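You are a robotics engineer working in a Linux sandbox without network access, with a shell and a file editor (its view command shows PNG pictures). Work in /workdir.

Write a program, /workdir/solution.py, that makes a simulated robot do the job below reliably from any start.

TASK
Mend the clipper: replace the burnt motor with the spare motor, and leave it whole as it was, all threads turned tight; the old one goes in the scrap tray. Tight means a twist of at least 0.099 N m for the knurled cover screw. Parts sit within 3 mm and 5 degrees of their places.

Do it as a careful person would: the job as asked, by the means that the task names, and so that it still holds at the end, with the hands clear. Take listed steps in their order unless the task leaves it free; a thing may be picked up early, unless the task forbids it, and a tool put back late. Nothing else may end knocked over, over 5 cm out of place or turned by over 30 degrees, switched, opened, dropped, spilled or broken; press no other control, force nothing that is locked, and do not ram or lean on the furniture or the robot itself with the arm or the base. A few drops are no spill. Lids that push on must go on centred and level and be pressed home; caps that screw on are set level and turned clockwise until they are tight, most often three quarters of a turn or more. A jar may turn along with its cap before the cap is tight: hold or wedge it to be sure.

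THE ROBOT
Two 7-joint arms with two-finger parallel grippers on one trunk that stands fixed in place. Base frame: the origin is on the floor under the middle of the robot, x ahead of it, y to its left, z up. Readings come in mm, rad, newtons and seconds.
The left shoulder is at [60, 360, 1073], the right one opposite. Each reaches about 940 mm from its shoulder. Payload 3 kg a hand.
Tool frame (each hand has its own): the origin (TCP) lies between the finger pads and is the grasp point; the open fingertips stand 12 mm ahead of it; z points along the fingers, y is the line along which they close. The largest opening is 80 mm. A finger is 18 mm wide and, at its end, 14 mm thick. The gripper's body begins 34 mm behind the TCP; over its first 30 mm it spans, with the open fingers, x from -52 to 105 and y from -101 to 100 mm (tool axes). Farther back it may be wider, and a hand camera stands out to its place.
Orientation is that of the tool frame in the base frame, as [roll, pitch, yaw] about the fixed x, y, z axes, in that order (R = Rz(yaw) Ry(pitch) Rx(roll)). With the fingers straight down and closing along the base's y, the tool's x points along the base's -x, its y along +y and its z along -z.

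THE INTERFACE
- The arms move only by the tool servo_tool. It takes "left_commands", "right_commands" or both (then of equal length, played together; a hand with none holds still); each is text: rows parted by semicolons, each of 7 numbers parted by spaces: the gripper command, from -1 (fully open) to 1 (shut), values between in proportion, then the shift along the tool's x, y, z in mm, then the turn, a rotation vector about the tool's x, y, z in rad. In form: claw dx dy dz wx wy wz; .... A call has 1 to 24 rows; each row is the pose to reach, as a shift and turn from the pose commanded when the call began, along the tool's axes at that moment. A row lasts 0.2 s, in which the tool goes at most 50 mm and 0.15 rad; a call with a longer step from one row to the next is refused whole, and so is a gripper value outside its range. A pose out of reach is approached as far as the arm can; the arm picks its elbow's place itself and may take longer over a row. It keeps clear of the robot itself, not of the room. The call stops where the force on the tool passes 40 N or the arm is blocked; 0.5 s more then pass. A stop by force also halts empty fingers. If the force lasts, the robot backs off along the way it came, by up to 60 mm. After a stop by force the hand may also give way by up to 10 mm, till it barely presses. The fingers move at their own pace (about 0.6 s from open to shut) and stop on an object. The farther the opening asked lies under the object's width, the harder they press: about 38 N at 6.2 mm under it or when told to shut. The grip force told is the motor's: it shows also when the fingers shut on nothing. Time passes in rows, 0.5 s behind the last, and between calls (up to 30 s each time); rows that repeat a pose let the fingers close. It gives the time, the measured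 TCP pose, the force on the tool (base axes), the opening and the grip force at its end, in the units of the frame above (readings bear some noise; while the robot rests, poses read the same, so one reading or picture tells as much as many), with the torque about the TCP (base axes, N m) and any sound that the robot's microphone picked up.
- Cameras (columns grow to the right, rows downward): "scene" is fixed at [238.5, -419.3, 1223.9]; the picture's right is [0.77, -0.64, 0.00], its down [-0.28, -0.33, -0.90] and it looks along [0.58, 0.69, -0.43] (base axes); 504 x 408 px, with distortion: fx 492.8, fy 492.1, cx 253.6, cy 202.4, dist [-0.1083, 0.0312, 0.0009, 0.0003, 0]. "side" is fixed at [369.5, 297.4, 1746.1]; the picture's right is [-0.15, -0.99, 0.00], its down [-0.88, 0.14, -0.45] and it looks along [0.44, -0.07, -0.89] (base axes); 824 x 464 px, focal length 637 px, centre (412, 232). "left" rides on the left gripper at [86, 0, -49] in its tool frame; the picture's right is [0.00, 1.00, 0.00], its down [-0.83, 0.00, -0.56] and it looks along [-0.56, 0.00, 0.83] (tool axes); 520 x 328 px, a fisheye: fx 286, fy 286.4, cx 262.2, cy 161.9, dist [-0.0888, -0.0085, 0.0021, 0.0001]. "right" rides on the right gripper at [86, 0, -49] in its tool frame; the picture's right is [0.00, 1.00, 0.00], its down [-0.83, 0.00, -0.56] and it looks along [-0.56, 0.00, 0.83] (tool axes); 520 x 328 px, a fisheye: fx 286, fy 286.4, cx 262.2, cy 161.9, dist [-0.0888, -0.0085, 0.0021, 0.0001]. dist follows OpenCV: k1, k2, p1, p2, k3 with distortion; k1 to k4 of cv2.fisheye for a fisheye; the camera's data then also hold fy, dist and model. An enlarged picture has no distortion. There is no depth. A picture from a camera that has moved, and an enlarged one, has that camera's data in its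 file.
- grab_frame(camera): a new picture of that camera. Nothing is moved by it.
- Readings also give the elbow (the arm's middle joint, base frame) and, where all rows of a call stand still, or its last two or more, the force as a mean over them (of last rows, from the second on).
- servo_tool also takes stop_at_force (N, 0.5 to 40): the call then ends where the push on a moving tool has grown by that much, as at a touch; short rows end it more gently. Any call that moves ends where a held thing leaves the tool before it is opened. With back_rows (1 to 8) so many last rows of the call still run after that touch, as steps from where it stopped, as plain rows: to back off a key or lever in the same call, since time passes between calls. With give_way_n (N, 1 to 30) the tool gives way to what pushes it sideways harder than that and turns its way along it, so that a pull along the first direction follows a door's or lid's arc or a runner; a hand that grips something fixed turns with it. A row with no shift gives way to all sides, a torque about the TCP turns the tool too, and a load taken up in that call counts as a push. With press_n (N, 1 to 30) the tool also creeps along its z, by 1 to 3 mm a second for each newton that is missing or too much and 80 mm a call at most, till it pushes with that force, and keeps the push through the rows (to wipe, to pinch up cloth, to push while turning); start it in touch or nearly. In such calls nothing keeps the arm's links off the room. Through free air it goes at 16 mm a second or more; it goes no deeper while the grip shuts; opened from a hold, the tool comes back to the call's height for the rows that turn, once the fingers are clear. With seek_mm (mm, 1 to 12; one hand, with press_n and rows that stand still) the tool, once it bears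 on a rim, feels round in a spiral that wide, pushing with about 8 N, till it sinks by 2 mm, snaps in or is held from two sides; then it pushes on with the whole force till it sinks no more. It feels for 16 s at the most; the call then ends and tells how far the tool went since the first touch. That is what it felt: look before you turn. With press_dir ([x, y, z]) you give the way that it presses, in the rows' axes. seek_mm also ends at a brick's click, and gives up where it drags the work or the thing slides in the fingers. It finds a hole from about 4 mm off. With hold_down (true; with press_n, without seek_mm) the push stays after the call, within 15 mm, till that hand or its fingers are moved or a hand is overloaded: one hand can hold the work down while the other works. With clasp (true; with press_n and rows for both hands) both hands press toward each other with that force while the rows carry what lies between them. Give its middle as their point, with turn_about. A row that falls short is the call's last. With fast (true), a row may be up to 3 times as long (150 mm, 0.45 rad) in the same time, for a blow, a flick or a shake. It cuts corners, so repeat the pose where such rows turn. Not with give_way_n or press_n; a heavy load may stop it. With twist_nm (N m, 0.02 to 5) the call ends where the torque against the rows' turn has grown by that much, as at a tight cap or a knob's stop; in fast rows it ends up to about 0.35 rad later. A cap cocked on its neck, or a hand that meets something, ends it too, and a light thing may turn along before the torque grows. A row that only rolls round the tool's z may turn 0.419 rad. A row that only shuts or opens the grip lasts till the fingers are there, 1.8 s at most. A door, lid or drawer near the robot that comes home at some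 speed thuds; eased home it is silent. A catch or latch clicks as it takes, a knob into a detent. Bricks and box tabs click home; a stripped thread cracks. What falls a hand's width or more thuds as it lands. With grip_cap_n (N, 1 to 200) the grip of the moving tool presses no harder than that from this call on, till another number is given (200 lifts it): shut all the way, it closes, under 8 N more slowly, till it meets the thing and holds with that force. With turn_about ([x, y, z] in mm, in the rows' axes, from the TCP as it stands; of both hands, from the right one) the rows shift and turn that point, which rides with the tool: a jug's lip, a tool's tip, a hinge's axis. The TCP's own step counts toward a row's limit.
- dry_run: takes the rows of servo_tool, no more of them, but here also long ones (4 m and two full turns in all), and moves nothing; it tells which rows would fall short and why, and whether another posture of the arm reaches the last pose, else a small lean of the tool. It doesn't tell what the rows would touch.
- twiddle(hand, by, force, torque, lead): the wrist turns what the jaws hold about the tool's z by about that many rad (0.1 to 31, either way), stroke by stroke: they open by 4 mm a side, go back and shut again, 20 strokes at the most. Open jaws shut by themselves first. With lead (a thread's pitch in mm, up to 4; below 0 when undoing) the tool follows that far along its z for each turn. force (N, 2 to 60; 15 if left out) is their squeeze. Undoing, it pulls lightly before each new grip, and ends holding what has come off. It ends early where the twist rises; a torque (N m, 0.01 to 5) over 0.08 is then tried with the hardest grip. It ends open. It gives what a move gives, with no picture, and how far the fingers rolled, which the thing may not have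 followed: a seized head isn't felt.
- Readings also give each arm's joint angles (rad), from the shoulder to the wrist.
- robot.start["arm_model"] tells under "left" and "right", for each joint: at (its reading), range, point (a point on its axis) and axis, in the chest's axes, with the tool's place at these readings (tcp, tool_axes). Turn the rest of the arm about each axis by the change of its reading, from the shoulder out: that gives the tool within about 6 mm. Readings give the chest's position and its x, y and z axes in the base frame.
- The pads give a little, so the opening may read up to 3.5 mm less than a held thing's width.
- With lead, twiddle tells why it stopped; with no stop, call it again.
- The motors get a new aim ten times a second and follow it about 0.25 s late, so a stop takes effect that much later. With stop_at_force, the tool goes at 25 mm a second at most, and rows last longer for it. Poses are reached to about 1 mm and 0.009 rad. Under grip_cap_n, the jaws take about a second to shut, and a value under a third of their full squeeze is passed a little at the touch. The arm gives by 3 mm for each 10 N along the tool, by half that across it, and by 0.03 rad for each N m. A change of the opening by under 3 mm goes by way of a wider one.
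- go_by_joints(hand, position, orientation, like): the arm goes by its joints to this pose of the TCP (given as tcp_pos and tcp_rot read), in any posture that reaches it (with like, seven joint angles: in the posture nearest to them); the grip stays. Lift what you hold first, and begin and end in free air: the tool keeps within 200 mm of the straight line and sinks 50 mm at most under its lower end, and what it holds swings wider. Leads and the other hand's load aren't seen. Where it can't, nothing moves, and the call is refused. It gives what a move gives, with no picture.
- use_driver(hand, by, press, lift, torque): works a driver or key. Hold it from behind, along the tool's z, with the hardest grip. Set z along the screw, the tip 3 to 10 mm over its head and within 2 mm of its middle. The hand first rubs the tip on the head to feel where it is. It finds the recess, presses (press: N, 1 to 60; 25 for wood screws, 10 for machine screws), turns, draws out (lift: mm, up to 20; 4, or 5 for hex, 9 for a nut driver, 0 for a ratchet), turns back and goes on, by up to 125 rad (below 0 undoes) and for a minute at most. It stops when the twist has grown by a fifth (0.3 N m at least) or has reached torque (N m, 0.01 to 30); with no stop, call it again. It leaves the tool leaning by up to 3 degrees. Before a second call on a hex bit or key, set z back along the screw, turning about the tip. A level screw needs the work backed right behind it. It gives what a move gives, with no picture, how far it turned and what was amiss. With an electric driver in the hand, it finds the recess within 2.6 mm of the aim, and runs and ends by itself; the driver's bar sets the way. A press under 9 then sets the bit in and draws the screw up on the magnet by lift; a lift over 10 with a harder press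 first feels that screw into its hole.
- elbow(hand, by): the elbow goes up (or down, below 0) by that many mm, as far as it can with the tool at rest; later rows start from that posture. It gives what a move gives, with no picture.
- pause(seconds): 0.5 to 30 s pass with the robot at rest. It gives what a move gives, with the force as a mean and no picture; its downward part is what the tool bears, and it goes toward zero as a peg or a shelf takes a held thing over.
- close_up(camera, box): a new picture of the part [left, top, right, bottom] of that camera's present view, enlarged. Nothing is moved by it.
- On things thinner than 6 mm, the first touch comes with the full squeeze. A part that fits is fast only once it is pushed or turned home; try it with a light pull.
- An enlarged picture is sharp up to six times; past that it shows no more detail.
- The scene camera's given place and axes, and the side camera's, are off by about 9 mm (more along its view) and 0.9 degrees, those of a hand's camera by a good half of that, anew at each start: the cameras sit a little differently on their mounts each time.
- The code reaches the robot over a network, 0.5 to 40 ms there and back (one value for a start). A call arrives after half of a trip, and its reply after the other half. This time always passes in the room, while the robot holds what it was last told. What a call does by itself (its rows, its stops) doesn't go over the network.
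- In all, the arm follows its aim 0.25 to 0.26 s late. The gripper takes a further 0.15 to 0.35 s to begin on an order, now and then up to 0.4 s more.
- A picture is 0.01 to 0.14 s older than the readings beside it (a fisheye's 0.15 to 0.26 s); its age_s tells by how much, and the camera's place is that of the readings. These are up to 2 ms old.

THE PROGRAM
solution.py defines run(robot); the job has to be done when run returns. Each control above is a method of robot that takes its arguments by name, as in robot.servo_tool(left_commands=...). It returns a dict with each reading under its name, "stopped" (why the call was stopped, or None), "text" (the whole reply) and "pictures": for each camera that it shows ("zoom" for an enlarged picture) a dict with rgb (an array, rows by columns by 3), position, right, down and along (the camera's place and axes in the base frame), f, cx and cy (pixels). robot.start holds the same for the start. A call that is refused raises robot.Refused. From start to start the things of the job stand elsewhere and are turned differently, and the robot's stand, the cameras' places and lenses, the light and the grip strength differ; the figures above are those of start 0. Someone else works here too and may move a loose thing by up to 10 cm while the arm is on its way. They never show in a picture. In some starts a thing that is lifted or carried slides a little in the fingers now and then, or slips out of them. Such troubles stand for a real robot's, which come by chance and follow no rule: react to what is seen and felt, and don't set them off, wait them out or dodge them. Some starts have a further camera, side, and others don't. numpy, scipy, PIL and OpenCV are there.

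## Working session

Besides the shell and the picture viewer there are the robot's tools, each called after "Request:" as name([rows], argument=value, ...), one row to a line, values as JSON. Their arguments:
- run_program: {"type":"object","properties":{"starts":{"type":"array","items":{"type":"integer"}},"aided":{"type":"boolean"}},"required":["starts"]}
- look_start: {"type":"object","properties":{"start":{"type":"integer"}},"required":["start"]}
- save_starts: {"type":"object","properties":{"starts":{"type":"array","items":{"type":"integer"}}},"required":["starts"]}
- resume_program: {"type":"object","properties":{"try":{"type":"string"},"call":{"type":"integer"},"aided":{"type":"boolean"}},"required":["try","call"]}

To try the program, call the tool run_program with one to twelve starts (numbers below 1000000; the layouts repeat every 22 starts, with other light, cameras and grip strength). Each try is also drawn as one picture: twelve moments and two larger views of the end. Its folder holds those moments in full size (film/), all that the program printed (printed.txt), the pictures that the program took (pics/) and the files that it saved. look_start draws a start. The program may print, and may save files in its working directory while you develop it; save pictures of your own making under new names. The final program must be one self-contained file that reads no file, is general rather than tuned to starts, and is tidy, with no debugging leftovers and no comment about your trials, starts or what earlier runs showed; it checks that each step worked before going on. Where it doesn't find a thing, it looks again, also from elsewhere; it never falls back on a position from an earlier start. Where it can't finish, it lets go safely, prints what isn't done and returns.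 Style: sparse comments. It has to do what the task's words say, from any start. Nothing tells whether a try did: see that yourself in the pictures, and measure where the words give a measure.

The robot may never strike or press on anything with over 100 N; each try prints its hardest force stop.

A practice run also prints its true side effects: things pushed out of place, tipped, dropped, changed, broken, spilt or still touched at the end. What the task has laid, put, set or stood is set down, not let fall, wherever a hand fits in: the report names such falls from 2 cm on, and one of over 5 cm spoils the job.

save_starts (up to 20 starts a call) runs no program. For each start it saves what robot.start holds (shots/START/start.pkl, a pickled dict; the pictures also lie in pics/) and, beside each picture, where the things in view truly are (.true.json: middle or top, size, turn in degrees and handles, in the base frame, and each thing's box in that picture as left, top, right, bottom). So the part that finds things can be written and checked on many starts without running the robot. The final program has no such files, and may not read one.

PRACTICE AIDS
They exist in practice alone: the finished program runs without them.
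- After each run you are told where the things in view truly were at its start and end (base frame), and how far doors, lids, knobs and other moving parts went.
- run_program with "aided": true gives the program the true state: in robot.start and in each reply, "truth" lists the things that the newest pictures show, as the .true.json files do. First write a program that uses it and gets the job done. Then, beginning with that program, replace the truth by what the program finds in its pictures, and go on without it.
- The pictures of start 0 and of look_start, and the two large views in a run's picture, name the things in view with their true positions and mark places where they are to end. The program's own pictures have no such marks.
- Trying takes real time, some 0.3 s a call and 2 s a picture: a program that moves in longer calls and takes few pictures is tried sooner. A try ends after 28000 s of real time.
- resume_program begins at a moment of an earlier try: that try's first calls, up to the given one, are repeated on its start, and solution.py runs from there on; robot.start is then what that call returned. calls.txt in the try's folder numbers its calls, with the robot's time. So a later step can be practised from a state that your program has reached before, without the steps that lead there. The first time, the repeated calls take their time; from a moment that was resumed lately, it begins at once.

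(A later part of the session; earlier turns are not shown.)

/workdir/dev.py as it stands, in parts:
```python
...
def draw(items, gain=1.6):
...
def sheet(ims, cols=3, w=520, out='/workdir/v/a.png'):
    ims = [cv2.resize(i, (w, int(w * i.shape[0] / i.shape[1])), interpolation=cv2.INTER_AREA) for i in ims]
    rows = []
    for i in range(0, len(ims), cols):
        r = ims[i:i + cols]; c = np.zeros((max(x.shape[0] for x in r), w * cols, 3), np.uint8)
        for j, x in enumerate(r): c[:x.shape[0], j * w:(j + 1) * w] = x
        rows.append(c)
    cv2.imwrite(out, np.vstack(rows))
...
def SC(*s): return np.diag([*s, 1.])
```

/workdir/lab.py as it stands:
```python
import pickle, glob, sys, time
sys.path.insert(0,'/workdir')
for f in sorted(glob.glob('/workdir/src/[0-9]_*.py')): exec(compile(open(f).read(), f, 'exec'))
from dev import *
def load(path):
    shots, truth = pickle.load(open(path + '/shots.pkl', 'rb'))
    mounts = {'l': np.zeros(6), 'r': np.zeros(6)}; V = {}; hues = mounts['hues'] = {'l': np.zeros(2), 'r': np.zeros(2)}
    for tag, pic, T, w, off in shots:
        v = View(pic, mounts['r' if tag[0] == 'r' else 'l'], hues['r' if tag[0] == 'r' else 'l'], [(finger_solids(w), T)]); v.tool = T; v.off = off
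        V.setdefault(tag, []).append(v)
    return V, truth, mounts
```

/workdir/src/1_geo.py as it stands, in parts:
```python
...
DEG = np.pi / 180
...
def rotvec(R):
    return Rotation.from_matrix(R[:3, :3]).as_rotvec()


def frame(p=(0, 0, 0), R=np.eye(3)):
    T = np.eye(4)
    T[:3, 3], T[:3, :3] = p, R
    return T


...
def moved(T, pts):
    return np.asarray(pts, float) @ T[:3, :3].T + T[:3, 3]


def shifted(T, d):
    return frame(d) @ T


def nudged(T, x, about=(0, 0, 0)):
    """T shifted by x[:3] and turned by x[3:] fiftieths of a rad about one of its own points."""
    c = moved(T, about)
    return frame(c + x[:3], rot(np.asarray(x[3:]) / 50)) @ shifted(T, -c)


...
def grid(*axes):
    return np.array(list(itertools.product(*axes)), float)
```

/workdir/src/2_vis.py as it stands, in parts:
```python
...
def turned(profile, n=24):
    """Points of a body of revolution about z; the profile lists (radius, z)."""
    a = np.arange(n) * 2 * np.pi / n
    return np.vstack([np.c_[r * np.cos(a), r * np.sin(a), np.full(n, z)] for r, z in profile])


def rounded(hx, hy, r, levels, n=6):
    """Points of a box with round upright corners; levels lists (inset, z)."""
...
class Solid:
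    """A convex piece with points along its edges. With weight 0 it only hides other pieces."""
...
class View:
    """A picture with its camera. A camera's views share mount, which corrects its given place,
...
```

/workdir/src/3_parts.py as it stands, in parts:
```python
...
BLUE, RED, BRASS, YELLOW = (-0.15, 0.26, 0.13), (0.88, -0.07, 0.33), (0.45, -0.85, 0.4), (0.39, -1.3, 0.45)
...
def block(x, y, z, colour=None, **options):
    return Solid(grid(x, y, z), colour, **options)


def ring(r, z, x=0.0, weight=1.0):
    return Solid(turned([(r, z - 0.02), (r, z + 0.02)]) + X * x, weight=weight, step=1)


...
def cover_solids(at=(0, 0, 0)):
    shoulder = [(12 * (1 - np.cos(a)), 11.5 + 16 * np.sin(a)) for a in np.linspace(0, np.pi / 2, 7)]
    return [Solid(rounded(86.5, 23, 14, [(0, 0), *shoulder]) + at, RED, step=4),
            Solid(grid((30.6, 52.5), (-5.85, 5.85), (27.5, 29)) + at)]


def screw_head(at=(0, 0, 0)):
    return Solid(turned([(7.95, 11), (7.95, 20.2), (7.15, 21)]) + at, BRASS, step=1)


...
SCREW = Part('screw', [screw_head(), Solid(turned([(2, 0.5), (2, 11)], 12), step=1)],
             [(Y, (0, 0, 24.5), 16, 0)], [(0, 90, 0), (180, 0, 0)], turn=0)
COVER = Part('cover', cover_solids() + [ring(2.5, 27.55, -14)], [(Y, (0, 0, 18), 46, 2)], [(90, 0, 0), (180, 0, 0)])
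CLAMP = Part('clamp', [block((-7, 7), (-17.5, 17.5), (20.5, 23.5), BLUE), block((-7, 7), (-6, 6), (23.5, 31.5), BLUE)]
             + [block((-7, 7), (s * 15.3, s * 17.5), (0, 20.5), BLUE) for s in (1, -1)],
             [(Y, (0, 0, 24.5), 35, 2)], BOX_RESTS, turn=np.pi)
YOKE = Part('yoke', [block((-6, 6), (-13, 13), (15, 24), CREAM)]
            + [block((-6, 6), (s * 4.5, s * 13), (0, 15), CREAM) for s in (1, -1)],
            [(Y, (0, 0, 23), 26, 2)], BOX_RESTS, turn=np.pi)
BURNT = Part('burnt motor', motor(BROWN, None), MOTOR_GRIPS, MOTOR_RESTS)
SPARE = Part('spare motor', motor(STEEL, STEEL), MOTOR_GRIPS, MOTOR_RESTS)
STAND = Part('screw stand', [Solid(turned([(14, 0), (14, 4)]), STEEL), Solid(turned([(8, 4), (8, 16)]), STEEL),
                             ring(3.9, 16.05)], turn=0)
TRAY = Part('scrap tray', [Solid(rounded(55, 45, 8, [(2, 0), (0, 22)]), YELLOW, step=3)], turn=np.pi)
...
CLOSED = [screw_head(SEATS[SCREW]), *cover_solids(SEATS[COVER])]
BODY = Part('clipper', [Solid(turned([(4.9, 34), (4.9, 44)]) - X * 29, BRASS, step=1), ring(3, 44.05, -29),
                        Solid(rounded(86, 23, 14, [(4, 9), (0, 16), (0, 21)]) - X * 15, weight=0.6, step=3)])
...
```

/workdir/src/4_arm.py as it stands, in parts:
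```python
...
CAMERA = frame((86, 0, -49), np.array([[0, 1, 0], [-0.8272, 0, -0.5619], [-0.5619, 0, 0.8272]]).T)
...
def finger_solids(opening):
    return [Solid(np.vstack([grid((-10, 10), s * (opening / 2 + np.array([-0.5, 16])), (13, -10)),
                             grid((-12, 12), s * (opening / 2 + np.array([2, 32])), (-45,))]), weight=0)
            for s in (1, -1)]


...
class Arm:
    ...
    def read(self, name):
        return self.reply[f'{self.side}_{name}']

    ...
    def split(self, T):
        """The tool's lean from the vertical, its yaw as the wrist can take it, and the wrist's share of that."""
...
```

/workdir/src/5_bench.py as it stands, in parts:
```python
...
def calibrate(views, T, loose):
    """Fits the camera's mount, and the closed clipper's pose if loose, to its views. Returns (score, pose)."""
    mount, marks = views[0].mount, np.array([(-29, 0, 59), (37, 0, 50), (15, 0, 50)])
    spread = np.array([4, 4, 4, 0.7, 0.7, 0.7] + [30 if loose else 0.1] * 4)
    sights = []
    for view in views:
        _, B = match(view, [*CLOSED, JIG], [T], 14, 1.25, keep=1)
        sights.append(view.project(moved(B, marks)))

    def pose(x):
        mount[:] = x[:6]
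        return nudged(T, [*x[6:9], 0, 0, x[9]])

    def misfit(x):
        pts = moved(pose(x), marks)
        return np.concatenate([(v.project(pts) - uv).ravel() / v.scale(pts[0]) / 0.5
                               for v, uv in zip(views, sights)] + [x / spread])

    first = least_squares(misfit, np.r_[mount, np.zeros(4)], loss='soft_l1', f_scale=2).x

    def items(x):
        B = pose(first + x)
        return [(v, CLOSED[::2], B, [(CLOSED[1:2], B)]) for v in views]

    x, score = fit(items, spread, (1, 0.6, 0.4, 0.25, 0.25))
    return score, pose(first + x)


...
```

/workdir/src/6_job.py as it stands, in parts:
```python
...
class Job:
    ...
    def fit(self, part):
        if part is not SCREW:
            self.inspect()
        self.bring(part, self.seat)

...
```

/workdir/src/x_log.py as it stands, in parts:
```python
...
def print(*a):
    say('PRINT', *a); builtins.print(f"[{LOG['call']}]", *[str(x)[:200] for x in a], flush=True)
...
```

```bash
cd /workdir; cat >> lab.py <<'E'
import os
PARTS = {p.name: p for p in (SCREW, COVER, CLAMP, YOKE, BURNT, SPARE, STAND, TRAY, BODY)}
TRUE_NAME = {SCREW: 'knurled cover screw', COVER: 'clipper cover', CLAMP: 'motor clamp', YOKE: 'drive yoke', BURNT: 'burnt motor', SPARE: 'spare motor', STAND: 'screw stand', TRAY: 'scrap tray', BODY: 'hair clipper body'}
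def unpickle(f):
    out = []
    with open(f, 'rb') as h:
        while True:
            try: out.append(pickle.load(h))
            except EOFError: return out
class Run:
    def __init__(s, run, start):
        s.dir = f'/workdir/runs/{run:03d}_start{start}'
        s.views = {v['call']: v for v in unpickle(s.dir + '/views.pkl')}
        s.matches = unpickle(s.dir + '/matches.pkl')
    def view(s, call):
        v = s.views[call]; f = glob.glob(f'{s.dir}/pics/{call:03d}_*.png')[0]
        pic = dict(v['pic'], rgb=cv2.imread(f)[:, :, ::-1].copy())
        w = View(pic, v['mount'].copy(), v['hue'], [(finger_solids(v['width']), v['pose'])]); w.tool = v['pose']; w.info = v
        return w
E
cat > /tmp/t2.py <<'E'
from lab import *
for st in (0,8,14,17):
    R=Run(26,st); print('start',st); seen=0
    for m in R.matches:
        if m['who']=='check_grasp' and m['truth']:
            part=PARTS[m['part']]; P=R.views[m['call']]['pose']; T0=m['poses'][0]
            c=np.array(m['truth']['centre'])
            print(m['call'],part.name[:6],'true d(tool)',(c-moved(T0,part.middle))@P[:3,:3],'tilt',m['truth']['tilt'],'seen',(moved(m['T'],part.middle)-moved(T0,part.middle))@P[:3,:3],round(rotvec(m['T'][:3,:3]@T0[:3,:3].T)@P[:3,1]/DEG,1),round(m['score'],2))
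E
./py /tmp/t2.py; ls runs/026_start0/pics | head -20 | tr '\n' ' '
```

```text
start 0
122 screw true d(tool) [0.29 0.53 0.66] tilt 1 seen [ 0.96  0.   -0.73] 0.1 0.87
154 cover true d(tool) [ 0.04  0.01 -0.24] tilt 0 seen [ 0.19 -0.   -2.35] 0.1 0.75
191 clamp true d(tool) [ 0.67 -0.45 -0.09] tilt 0 seen [ 1.43  0.   -1.09] 2.4 0.6
220 yoke true d(tool) [0.02 0.18 2.96] tilt 0 seen [0.73 0.   1.79] -0.0 0.95
246 burnt  true d(tool) [0.09 0.17 0.05] tilt 1 seen [ 0.47  0.   -1.26] -0.5 0.74
271 burnt  true d(tool) [ 0.35 -0.36 -0.21] tilt 1 seen [ 1.35  0.   -1.67] 0.3 0.78
284 burnt  true d(tool) [0.21 0.37 0.19] tilt 1 seen [ 1.3   0.   -1.72] 0.2 0.77
297 burnt  true d(tool) [ 0.45  0.18 -0.09] tilt 0 seen [ 1.38  0.   -1.37] 0.2 0.76
310 burnt  true d(tool) [-0.42 -0.24  0.15] tilt 1 seen [ 1.59 -0.   -1.5 ] 0.5 0.7
323 burnt  true d(tool) [-0.05 -0.06  0.3 ] tilt 1 seen [ 0.99 -0.   -1.05] 0.1 0.78
336 burnt  true d(tool) [-0.59  0.09  1.2 ] tilt 5 seen [ 0.4  0.  -0.7] 1.2 0.74
349 burnt  true d(tool) [-0.8  -0.33  0.94] tilt 5 seen [ 0.51  0.   -0.91] 1.1 0.68
362 burnt  true d(tool) [-0.92  0.11  0.64] tilt 5 seen [ 0.74 -0.   -1.  ] 1.5 0.71
375 burnt  true d(tool) [-0.24  0.27  1.45] tilt 5 seen [ 0.77 -0.   -0.58] 1.2 0.71
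404 spare  true d(tool) [ 0.56 -0.32 -0.04] tilt 1 seen [ 0.52  0.   -1.99] 0.7 0.8
427 spare  true d(tool) [ 0.17  0.47 -0.31] tilt 0 seen [ 1.55 -0.   -1.51] -0.1 0.74
460 yoke true d(tool) [-0.46  0.16  1.57] tilt 0 seen [ 0.57 -0.    0.74] -0.1 0.93
489 clamp true d(tool) [-0.01 -0.31 -0.09] tilt 0 seen [-0.09  0.   -1.14] 1.3 0.74
523 cover true d(tool) [-0.16 -0.49  2.77] tilt 0 seen [ 4.34 -0.    1.23] -0.4 0.66
638 cover true d(tool) [-0.38  0.3   3.66] tilt 0 seen [ 3.77 -0.    1.5 ] -0.5 0.7
751 cover true d(tool) [0.14 0.01 2.36] tilt 0 seen [-1.36  0.    1.29] -0.0 0.65
869 cover true d(tool) [-0.43 -0.17  3.56] tilt 1 seen [-1.3  -0.    1.52] 0.2 0.63
998 cover true d(tool) [ 0.15 -0.15  3.56] tilt 1 seen [-4.36  0.    2.19] -0.6 0.45
1107 cover true d(tool) [0.02 0.19 2.77] tilt 0 seen [1.8  0.   2.07] -1.3 0.65
1233 cover true d(tool) [ 0.55 -0.43  2.96] tilt 1 seen [ 3.39 -0.    1.41] -1.0 0.76
1342 cover true d(tool) [-0.14 -0.31  3.16] tilt 0 seen [3.13 0.   1.54] -0.7 0.81
1482 cover true d(tool) [-0.35 -0.1   2.86] tilt 0 seen [ 3.78 -0.    1.38] -0.7 0.78
1595 cover true d(tool) [-0.06  0.1   2.96] tilt 0 seen [3.76 0.   1.56] -0.7 0.7
start 8
135 screw true d(tool) [-0.23  0.63 -1.35] tilt 0 seen [ 0.26  0.   -2.08] 0.5 0.81
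179 cover true d(tool) [ 0.22  0.32 -0.89] tilt 0 seen [-0.01  0.   -2.65] -0.0 0.67
start 14
109 screw true d(tool) [-0.5   0.01 -0.15] tilt 0 seen [-0.47  0.   -1.74] -0.0 0.86
164 cover true d(tool) [ 0.16 -0.1  -0.01] tilt 0 seen [ 4.86 -0.   -2.45] 0.4 0.74
193 clamp true d(tool) [0.13 0.08 0.34] tilt 0 seen [-3.84 -0.    1.32] 0.7 0.71
221 yoke true d(tool) [-0.18  0.06 -0.31] tilt 1 seen [ 0.12  0.   -1.4 ] 0.3 0.92
245 burnt  true d(tool) [-0.58 -0.55  0.21] tilt 1 seen [-0.27 -0.   -1.17] 0.2 0.79
276 spare  true d(tool) [-0.09 -0.31 -0.59] tilt 1 seen [ 1.87  0.   -1.84] -0.1 0.83
301 spare  true d(tool) [-0.14 -0.21  0.58] tilt 1 seen [ 1.    0.   -1.43] 0.3 0.75
329 yoke true d(tool) [ 0.33 -0.42  0.49] tilt 0 seen [-0.06  0.   -0.61] 0.5 0.9
397 clamp true d(tool) [ 0.53 -0.08 -0.65] tilt 0 seen [-1.99 -0.   -0.25] -0.3 0.63
428 cover true d(tool) [ 0.04 -0.21  0.19] tilt 0 seen [ 0.57  0.   -2.11] -0.3 0.53
450 screw true d(tool) [-0.6  -0.51  0.52] tilt 0 seen [-0.37 -0.   -0.99] -0.1 0.82
start 17
115 screw true d(tool) [-0.85 -0.27 -1.25] tilt 0 seen [ 0.08  0.   -2.39] 0.6 0.61
241 screw true d(tool) [-0.97  0.05 -0.85] tilt 0 seen [-0.67  0.   -1.99] 0.2 0.66
000_left.json 000_left.png 000_right.json 000_right.png 000_scene.json 000_scene.png 000_side.json 000_side.png 005_left.json 005_left.png 009_left.json 009_left.png 013_zoom.json 013_zoom.png 017_zoom.json 017_zoom.png 021_zoom.json 021_zoom.png 025_zoom.json 025_zoom.png 
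```

```bash
cd /workdir; cat > /tmp/t3.py <<'E'
from lab import *
R=Run(26,0); ims=[]
for c in (323,336,154,523,220,191):
    m=[m for m in R.matches if m['call']==c and m['who']=='check_grasp'][0]; v=R.view(c); part=PARTS[m['part']]
    ims+=draw([(v,part.solids,m['poses'][0],[])])
sheet(ims,3,420)
print({k:x for k,x in R.views[336]['pic'].items()}); print(R.views[336]['pose']@CAMERA)
E
./py /tmp/t3.py
```

```text
Traceback (most recent call last):
  File "/tmp/t3.py", line 4, in <module>
    m=[m for m in R.matches if m['call']==c and m['who']=='check_grasp'][0]; v=R.view(c); part=PARTS[m['part']]
                                                                               ~~~~~~^^^
  File "/workdir/lab.py", line 27, in view
    v = s.views[call]; f = glob.glob(f'{s.dir}/pics/{call:03d}_*.png')[0]
                           ~~~~~~~~~~~~~~~~~~~~~~~~~~~~~~~~~~~~~~~~~~~^^^
IndexError: list index out of range
```

View /workdir/v/a.png

```text
The path /workdir/v/a.png does not exist. Please provide a valid path.
```

```bash
cd /workdir; ls runs/026_start0/pics/*.png | xargs -n1 basename | tr '\n' ' ' | cut -c1-900; echo; ls runs/026_start0/pics/*.png | wc -l; sed -n 1,14p runs/026_start0/calls.txt; python3 -c "
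import pickle,sys
sys.path.insert(0,'/workdir')
from lab import *
print(list(Run(26,0).views)[:60], len(Run(26,0).views))"
```

```text
000_left.png 000_right.png 000_scene.png 000_side.png 005_left.png 009_left.png 013_zoom.png 017_zoom.png 021_zoom.png 025_zoom.png 028_zoom.png 032_zoom.png 037_zoom.png 041_zoom.png 045_zoom.png 051_zoom.png 053_right.png 057_zoom.png 062_zoom.png 066_zoom.png 071_zoom.png 1057_zoom.png 1168_zoom.png 1296_zoom.png 1406_zoom.png 150_zoom.png 1547_zoom.png 165_zoom.png 1661_zoom.png 169_zoom.png 185_zoom.png 191_zoom.png 195_zoom.png 198_zoom.png 225_zoom.png 231_zoom.png 234_zoom.png 256_zoom.png 262_zoom.png 265_zoom.png 283_zoom.png 290_zoom.png 294_zoom.png 310_zoom.png 312_zoom.png 317_left.png 320_zoom.png 324_zoom.png 326_zoom.png 331_left.png 334_zoom.png 338_zoom.png 340_zoom.png 345_left.png 348_zoom.png 352_zoom.png 354_zoom.png 358_left.png 362_zoom.png 366_zoom.png 368_zoom.png 372_left.png 375_zoom.png 380_zoom.png 382_zoom.png 386_left.png 389_zoom.png 393_zoom.png 396_zoo

99
1 2.8 s servo_tool
2 4.3 s servo_tool
3 5.3 s pause
4 5.4 s grab_frame
5 15.7 s servo_tool
6 16.7 s pause
7 16.7 s grab_frame
8 26.3 s servo_tool
9 27.4 s pause
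10 27.4 s close_up
11 30.8 s servo_tool
12 31.8 s pause
13 31.8 s close_up
14 36.1 s servo_tool
[4, 7, 10, 13, 16, 19, 22, 25, 29, 32, 35, 39, 41, 44, 48, 51, 55, 122, 136, 139, 154, 160, 163, 166, 191, 197, 200, 220, 226, 229, 246, 252, 256, 271, 273, 277, 280, 284, 286, 290, 293, 297, 299, 303, 306, 310, 312, 316, 319, 323, 325, 329, 332, 336, 338, 342, 345, 349, 351, 355] 95
```

```bash
cd /workdir; python3 - <<'E'
s=open('lab.py').read()
s=s.replace("        s.matches = unpickle","        fs = sorted((f for f in glob.glob(s.dir + '/pics/*.png') if not os.path.basename(f).startswith('000')), key=lambda f: int(os.path.basename(f).split('_')[0]))\n        s.files = dict(zip(s.views, fs[-len(s.views):]))\n        s.matches = unpickle")
s=s.replace("f = glob.glob(f'{s.dir}/pics/{call:03d}_*.png')[0]","f = s.files[call]")
open('lab.py','w').write(s)
E
./py /tmp/t3.py
```

```text
{'position': array([899.72,  -2.3 , 890.98]), 'right': array([-0.38, -0.93,  0.  ]), 'down': array([-0.92,  0.38, -0.1 ]), 'along': array([ 0.1 , -0.04, -0.99]), 'f': 462.0, 'cx': 303.8, 'cy': 146.8, 'age_s': 0.181}
[[ -0.38  -0.92   0.1  899.93]
 [ -0.93   0.38  -0.04  -2.09]
 [  0.    -0.1   -0.99 891.11]
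 [  0.     0.     0.     1.  ]]
```

View /workdir/v/a.png

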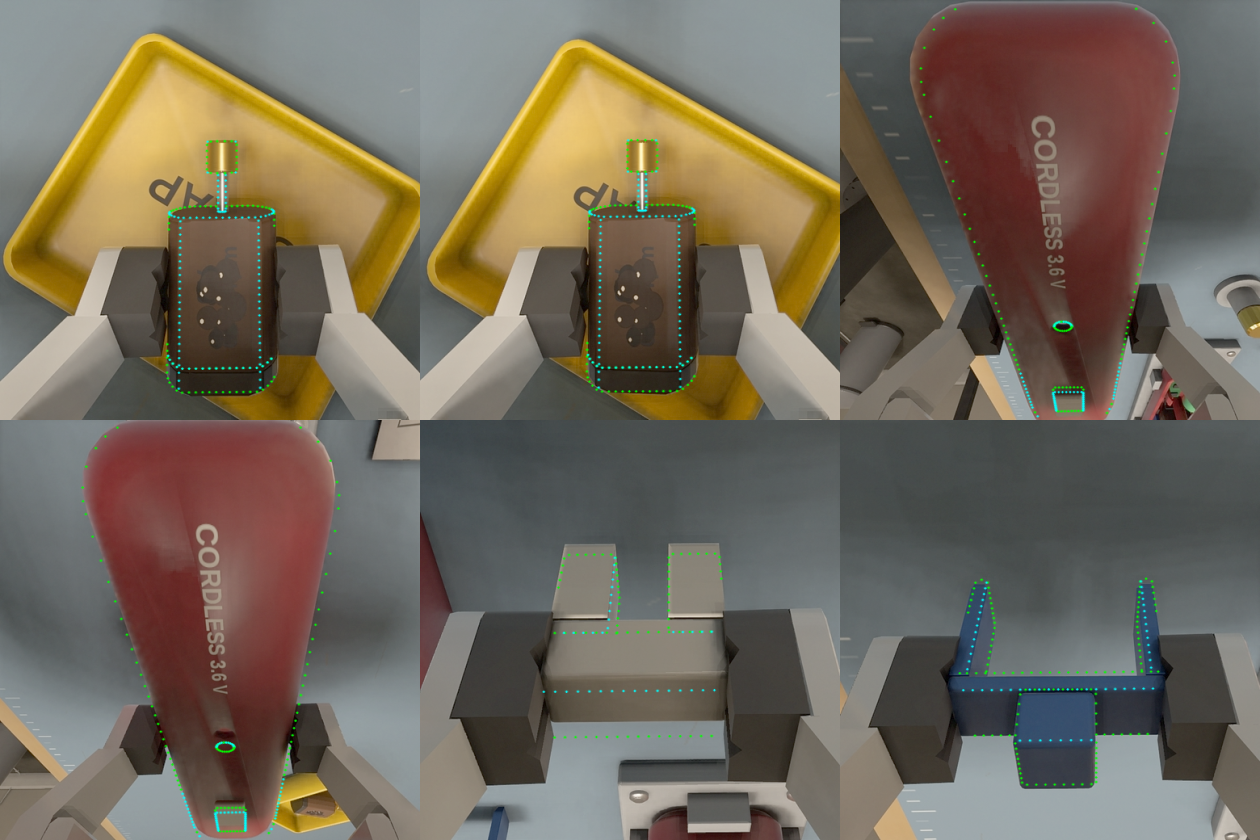

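```bash
cd /workdir; cat > /tmp/t4.py <<'E'
from lab import *
for st in (14,0):
  R=Run(26,st)
  ms=[m for m in R.matches if m['call']<(430 if st==0 else 999) and R.views[m['call']]['side']=='left' and m['part'] not in('scrap tray',) and not 280<m['call']<380 or 0]
  for dz in (-2,0,2,4,6):
    out={}; bias=[]
    for m in ms:
        v=R.view(m['call']); v.mount[2]+=dz; part=PARTS[m['part']]
        others=[(PARTS[n].solids,P) for n,P in m['others']]
        if m['who']=='check_grasp':
            T0=m['poses'][0]
            x,s=fit(lambda x:[(v,part.solids,shifted(T0,Z*x[0]),[])],(4,),(1.5,1,.6,.35,.25)); bias.append(f'{part.name[:2]}{x[0]:.1f}')
        else:
            T0=m['T']; x,s=fit(lambda x:[(v,part.solids,nudged(T0,[x[0],x[1],0,0,0,x[2]],part.middle),others)],(4,4,4),(1,.6,.35,.25))
        out.setdefault(part.name[:5]+('*' if m['who']=='check_grasp' else ''),[]).append(s)
    print(st,dz,' '.join(f'{k} {np.mean(s):.2f}' for k,s in sorted(out.items())),'\n      ',*bias)
E
./py /tmp/t4.py
```

```text
14 -2 burnt 0.71 burnt* 0.73 clamp 0.76 clamp* 0.73 clipp 0.68 cover 0.45 cover* 0.56 screw 0.88 screw* 0.83 spare 0.79 yoke 0.82 yoke* 0.86 
       sc3.0 co4.1 cl2.2 yo2.3 bu2.1 cl2.4 co3.4 sc2.0
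14 0 burnt 0.78 burnt* 0.79 clamp 0.79 clamp* 0.65 clipp 0.73 cover 0.59 cover* 0.56 screw 0.92 screw* 0.84 spare 0.81 yoke 0.91 yoke* 0.90 
       sc2.0 co2.4 cl1.2 yo1.3 bu1.2 cl1.4 co1.9 sc1.1
14 2 burnt 0.75 burnt* 0.72 clamp 0.73 clamp* 0.57 clipp 0.63 cover 0.67 cover* 0.57 screw 0.91 screw* 0.79 spare 0.80 yoke 0.92 yoke* 0.90 
       sc1.1 co0.8 cl-0.1 yo0.4 bu0.5 cl0.3 co-0.0 sc0.3
14 4 burnt 0.67 burnt* 0.65 clamp 0.61 clamp* 0.49 clipp 0.63 cover 0.55 cover* 0.58 screw 0.86 screw* 0.71 spare 0.76 yoke 0.82 yoke* 0.81 
       sc0.2 co-0.6 cl-1.3 yo-0.7 bu-0.4 cl-0.5 co-2.1 sc-0.6
14 6 burnt 0.61 burnt* 0.59 clamp 0.55 clamp* 0.45 clipp 0.66 cover 0.46 cover* 0.60 screw 0.79 screw* 0.59 spare 0.70 yoke 0.76 yoke* 0.68 
       sc-0.7 co-2.6 cl-2.3 yo-1.8 bu-1.4 cl-1.4 co-3.2 sc-1.4
0 -2 burnt 0.71 burnt* 0.69 clamp 0.77 clamp* 0.71 clipp 0.67 cover 0.43 cover* 0.66 screw 0.88 screw* 0.73 spare 0.72 spare* 0.56 yoke 0.81 yoke* 0.88 
       sc1.1 co3.9 cl1.6 yo-1.3 bu1.5 bu4.5 sp1.2
0 0 burnt 0.81 burnt* 0.75 clamp 0.80 clamp* 0.72 clipp 0.73 cover 0.55 cover* 0.72 screw 0.92 screw* 0.85 spare 0.80 spare* 0.66 yoke 0.90 yoke* 0.94 
       sc0.1 co2.4 cl0.6 yo-2.3 bu0.8 bu2.2 sp0.4
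0 2 burnt 0.83 burnt* 0.76 clamp 0.72 clamp* 0.69 clipp 0.66 cover 0.72 cover* 0.69 screw 0.93 screw* 0.87 spare 0.82 spare* 0.73 yoke 0.90 yoke* 0.94 
       sc-0.8 co0.8 cl-0.4 yo-3.2 bu-0.1 bu-0.2 sp-0.4
0 4 burnt 0.73 burnt* 0.72 clamp 0.62 clamp* 0.62 clipp 0.64 cover 0.60 cover* 0.72 screw 0.88 screw* 0.84 spare 0.75 spare* 0.72 yoke 0.79 yoke* 0.38 
       sc-1.7 co-1.1 cl-1.6 yo1.8 bu-1.2 bu-2.6 sp-1.4
0 6 burnt 0.60 burnt* 0.53 clamp 0.61 clamp* 0.56 clipp 0.69 cover 0.46 cover* 0.78 screw 0.79 screw* 0.72 spare 0.63 spare* 0.70 yoke 0.74 yoke* 0.38 
       sc-2.7 co-2.6 cl-3.0 yo0.6 bu-2.4 bu3.4 sp-2.6
```

```bash
cd /workdir; cat > /tmp/t5.py <<'E'
from lab import *
data=[]
for st,calls in ((14,(109,221,245,301,329,450)),(0,(246,271,427)),):
    R=Run(26,st); cs=[c for c in R.views if c<27 and R.files[c].endswith('zoom.png')]
    m0=R.views[[c for c in R.views if c>cs[-1]][0]]['mount'].copy(); mount=m0.copy()
    V=[R.view(c) for c in cs]; body=pickle.load(open(R.dir+'/bench.pkl','rb'))[1]['clipper']
    H=[]
    for m in R.matches:
        if m['who']=='check_grasp' and m['call'] in calls: H.append((R.view(m['call']),PARTS[m['part']],m['poses'][0]))
    for v in V+[h[0] for h in H]: v.mount=mount
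    data.append((V,H,m0+[0,0,2,0,0,0],mount,body))
head,cover,switch=CLOSED
def about(c,s,d): return frame(np.array(c)+d)@SC(*s)@frame(-np.array(c))
def items(x):
    out=[]; g=x[-10:]
    for k,(V,H,m0,mount,body) in enumerate(data):
        y=x[10*k:10*k+10]; mount[:]=m0+y[:6]; B=nudged(body,[*y[6:9],0,0,y[9]])
        for v in V:
            out.append((v,[head],B@about((-29,0,54),(1+g[0]/8,1+g[0]/8,1+g[1]/5),(0,0,0)),[([cover],B)]))
            out.append((v,[switch],B@about((26.5,0,49.25),(1+g[2]/11,1+g[3]/5.85,1),(g[4],0,g[5])),[([cover,head],B)]))
        for v,part,T in H: out.append((v,part.solids,T,[]))
    return out
x,s=fit(items,[4,4,4,.7,.7,.7,3,3,3,3]*len(data)+[1]*10,(1,.6,.4,.25,.25))
print(s,x[-10:])
for k,(V,H,m0,mount,body) in enumerate(data): print(mount,m0,body[:3,3]+x[10*k+6:10*k+9])
sheet(draw(items(x))[:6],3,420)
E
./py /tmp/t5.py
```

```text
0.782153209014834 [-0.11 -0.11 -0.14 -0.13 -0.64  0.27  0.    0.    0.    0.  ]
[-2.56  0.89  4.72  0.12 -0.53 -0.01] [-2.72  1.17  4.7   0.19 -0.44  0.2 ] [690.   104.77 741.81]
[ 5.42  1.9   7.84 -0.19  0.49  0.41] [ 5.27  1.8   8.01 -0.21  0.6   0.73] [789.84 204.81 741.97]
```

```bash
cd /workdir; python3 - <<'E'
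s=open('src/3_parts.py').read()
s=s.replace("Solid(grid((30.6, 52.5), (-5.85, 5.85), (27.5, 29)) + at)","Solid(grid((30.1, 51.7), (-5.72, 5.72), (27.7, 29.25)) + at)")
s=s.replace("turned([(7.95, 11), (7.95, 20.2), (7.15, 21)])","turned([(7.85, 11.1), (7.85, 20.1), (7.05, 20.9)])")
open('src/3_parts.py','w').write(s)
s=open('src/5_bench.py').read()
s=s.replace("(-29, 0, 59), (37, 0, 50), (15, 0, 50)","(-29, 0, 59), (36.7, 0, 50), (15, 0, 50)")
open('src/5_bench.py','w').write(s)
E
cat >> lab.py <<'E'
def recal(R):
    cs = [c for c in R.views if c < 27 and R.files[c].endswith('zoom.png') and R.views[c]['side'] == 'left'][:6]
    mount = R.views[[c for c in R.views if c > cs[-1]][0]]['mount'].copy(); old = mount.copy()
    V = [R.view(c) for c in cs]
    for v in V: v.mount = mount
    s, body = calibrate(V, pickle.load(open(R.dir + '/bench.pkl', 'rb'))[1]['clipper'], True)
    print('recal', round(s, 2), old, '->', mount, body[:3, 3])
    return mount, body
E
cat > /tmp/t6.py <<'E'
from lab import *
D={}
for st in (14,0,8,17):
    R=Run(26,st); mount,body=recal(R)
    for m in R.matches:
        if R.views[m['call']]['side']!='left' or m['score']<.5 or m['call']>530 or (st==0 and 272<m['call']<380) or (st==17 and m['call']>100): continue
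        hand=m['who']=='check_grasp'
        if hand and st==0 and m['call'] in (220,460,523): continue
        v=R.view(m['call']); v.mount=mount
        T=m['poses'][0] if hand else m['T']
        D.setdefault(m['part'],[]).append((v,T,[(PARTS[n].solids,P) for n,P in m['others']],hand,m['truth'],st,m['call']))
pickle.dump({k:[(v.pic,v.mount,v.mat_hue,v.tool,v.info['width'],*r) for v,*r in L] for k,L in D.items()},open('/tmp/D.pkl','wb'))
print({k:len(v) for k,v in D.items()})
for name in ('yoke','clamp','cover','spare motor','burnt motor','screw stand','screw'):
    L=D[name]; part=PARTS[name]
    def items(x):
        S=frame(part.middle+Z*x[3])@SC(*(1+x[:3]/((part.hi-part.lo)/2)))@frame(-part.middle)
        return [(v,part.solids,nudged(T,[*x[4+3*k:6+3*k],0,0,0,x[6+3*k]],part.middle)@S,o) for k,(v,T,o,*_) in enumerate(L)]
    x,s=fit(items,[1]*4+[p for r in L for p in ([.2,.2,.2] if r[3] else [2,2,2])],(1,.6,.4,.25))
    print(name,round(s,2),'half-size change',x[:3],'dz',round(x[3],2))
E
./py /tmp/t6.py
```

```text
recal 0.82 [-2.72  1.17  2.7   0.19 -0.44  0.2 ] -> [-2.6   1.15  4.65  0.2  -0.51  0.21] [689.96 104.75 742.01]
recal 0.81 [ 5.27  1.8   6.01 -0.21  0.6   0.73] -> [ 5.15  1.79  7.93 -0.22  0.63  0.51] [789.83 204.83 741.9 ]
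recal 0.81 [-2.3  -1.48  8.84 -0.41  0.12  0.26] -> [-2.32 -1.62 10.76 -0.46  0.15  0.13] [790.29 104.91 741.63]
recal 0.78 [-1.53  0.87  1.35  0.81  0.21  1.31] -> [-1.4   1.05  3.43  0.9   0.15  1.23] [839.76 204.24 741.73]
{'screw stand': 4, 'spare motor': 10, 'scrap tray': 5, 'screw': 14, 'cover': 14, 'clipper': 11, 'clamp': 12, 'yoke': 10, 'burnt motor': 9}
yoke 0.94 half-size change [-0.04 -0.04 -0.26] dz 0.16
clamp 0.81 half-size change [-0.48 -0.18  0.18] dz -0.15
cover 0.66 half-size change [-1.11 -0.16  0.3 ] dz 0.85
spare motor 0.8 half-size change [-0.06  0.04 -0.09] dz -0.2
burnt motor 0.81 half-size change [-0.14 -0.11 -0.25] dz 0.48
screw stand 0.95 half-size change [0.14 0.02 0.05] dz -0.04
screw 0.89 half-size change [-0.03 -0.1   0.17] dz 0.35
```

```bash
cd /workdir; cat > /tmp/t7.py <<'E'
from lab import *
D={k:[(View(p,m,h,[(finger_solids(w),P)]),*r) for p,m,h,P,w,*r in L] for k,L in pickle.load(open('/tmp/D.pkl','rb')).items()}
def tune(name,make,p,step,rounds=3):
    L=D[name]; part=PARTS[name]; poses=[r[1] for r in L]
    def score(p,update=False):
        sol=make(**p); tot=[]
        for k,(v,_,o,hand,*_) in enumerate(L):
            T=poses[k] if not hand else L[k][1]
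            f=lambda x:nudged(T,[x[0],x[1],0,0,0,x[2]],part.middle)
            x,s=fit(lambda x:[(v,sol,f(x),o)],[.2]*3 if hand else [2]*3,(.5,.25)); tot.append(s)
            if update: poses[k]=f(x)
        return np.mean(tot)
    best=score(p,True); print(name,'start',round(best,3))
    for r in range(rounds):
        for k in step:
            for sg in (1,-1):
                ok=False
                while True:
                    q=dict(p); q[k]=round(q[k]+sg*step[k]/1.5**r,2); s=score(q)
                    if s<=best+.001: break
                    p,best,ok=q,s,True
                if ok: break
        score(p,True)
    print(name,round(best,3),p)
    for (v,_,o,hand,t,st,c),T in zip(L,poses):
        if t and not hand: print('   ',st,c,(moved(T,part.middle)[:2]-t['centre'][:2]).round(1),end='')
    print(); return make(**p),poses
def cover(hx,hy,r,h0,top,ins,hole):
    sh=[(ins*(1-np.cos(a)),h0+(top-h0)*np.sin(a)) for a in np.linspace(0,np.pi/2,7)]
    return [Solid(rounded(hx,hy,r,[(0,0),*sh]),RED,step=4),Solid(grid((30.1,51.7),(-5.72,5.72),(27.7,29.25))),ring(hole,top+.05,-14)]
def clamp(hx,hy,t,z1,z2,kx,ky,top):
    return [block((-hx,hx),(-hy,hy),(z1,z2),BLUE),block((-kx,kx),(-ky,ky),(z2,top),BLUE)]+[block((-hx,hx),(s*(hy-t),s*hy),(0,z1),BLUE) for s in (1,-1)]
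def body(r,top,ri,hx,hy,rr,cx,rim,low,ins):
    return [Solid(turned([(r,low),(r,top)])-X*29,BRASS,step=1),ring(ri,top+.05,-29),Solid(rounded(hx,hy,rr,[(ins,9),(0,16),(0,rim)])-X*cx,weight=.6,step=3)]
w=sys.argv[1]
if w=='cover': sol,poses=tune('cover',cover,dict(hx=85.3,hy=23,r=14,h0=12.5,top=27.8,ins=12,hole=2.5),dict(hx=.4,hy=.2,r=.8,h0=1.2,top=.3,ins=.9,hole=.2),2)
if w=='clamp': sol,poses=tune('clamp',clamp,dict(hx=6.6,hy=17.3,t=2.2,z1=20.5,z2=23.5,kx=6.6,ky=6,top=31.5),dict(hx=.3,hy=.2,t=.2,z1=.3,z2=.3,kx=.4,ky=.2,top=.3))
if w=='clipper': sol,poses=tune('clipper',body,dict(r=4.9,top=44,ri=3,hx=85.3,hy=23,rr=14,cx=15,rim=21,low=34,ins=4),dict(r=.15,top=.4,ri=.2,hx=.5,hy=.3,rr=1,cx=.5,rim=.4,low=1.5,ins=1))
sheet([draw([(r[0],sol,T,r[2])])[0] for r,T in list(zip(D[w],poses))[:3]],3,440,out=f'/workdir/v/{w}.png')
E
(./py /tmp/t7.py cover & ./py /tmp/t7.py clamp; ./py /tmp/t7.py clipper; wait) 2>&1 | cut -c1-600; python3 -c "
import cv2,numpy as np
cv2.imwrite('/workdir/v/a.png',np.vstack([cv2.imread(f'/workdir/v/{w}.png') for w in ('cover','clipper')]))"
```

```text
clamp start 0.802
clamp 0.872 {'hx': 6.6, 'hy': 17.3, 't': 2.89, 'z1': 20.8, 'z2': 23.5, 'kx': 6.6, 'ky': 5.87, 'top': 31.7}
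    14 176 [0.1 0.7]    14 199 [-0.   0.1]    14 381 [-0.1 -0.3]    14 406 [0.3 0.6]    0 166 [-0.4  0. ]    0 197 [-0.4  0.2]    0 481 [-0.1  0. ]    0 501 [0.2 0.5]
cover start 0.632
cover 0.769 {'hx': 85.03, 'hy': 22.8, 'r': 12.4, 'h0': 12.5, 'top': 28.9, 'ins': 12, 'hole': -0.03}
    14 150 [-0.1  0.2]    14 170 [ 0.2 -0. ]    14 412 [ 0.2 -0.2]    14 436 [-0.1 -0.1]    0 139 [-0.6 -0.6]    0 160 [0.  0.1]    0 507 [-0.3  0.1]    8 147 [-0.2  0.4]    8 158 [-0.   0.3]    8 185 [ 0.2 -0.5]
clipper start 0.679
clipper 0.819 {'r': 4.97, 'top': 43.02, 'ri': 3.2, 'hx': 85.3, 'hy': 22.7, 'rr': 11.0, 'cx': 14.67, 'rim': 20.6, 'low': 33.5, 'ins': 4}
    14 173 [ 0.9 14.6]    14 256 [ 1.4 15.2]    14 311 [ 1.5 14.5]    14 378 [ 0.6 14.5]    14 409 [ 1.3 14.5]    0 163 [ 0.8 14.7]    0 387 [ 0.4 14.1]    0 441 [ 0.2 15.2]    0 478 [ 0.4 14.5]    0 504 [ 0.9 14.3]    8 188 [ 0.4 14.5]
```

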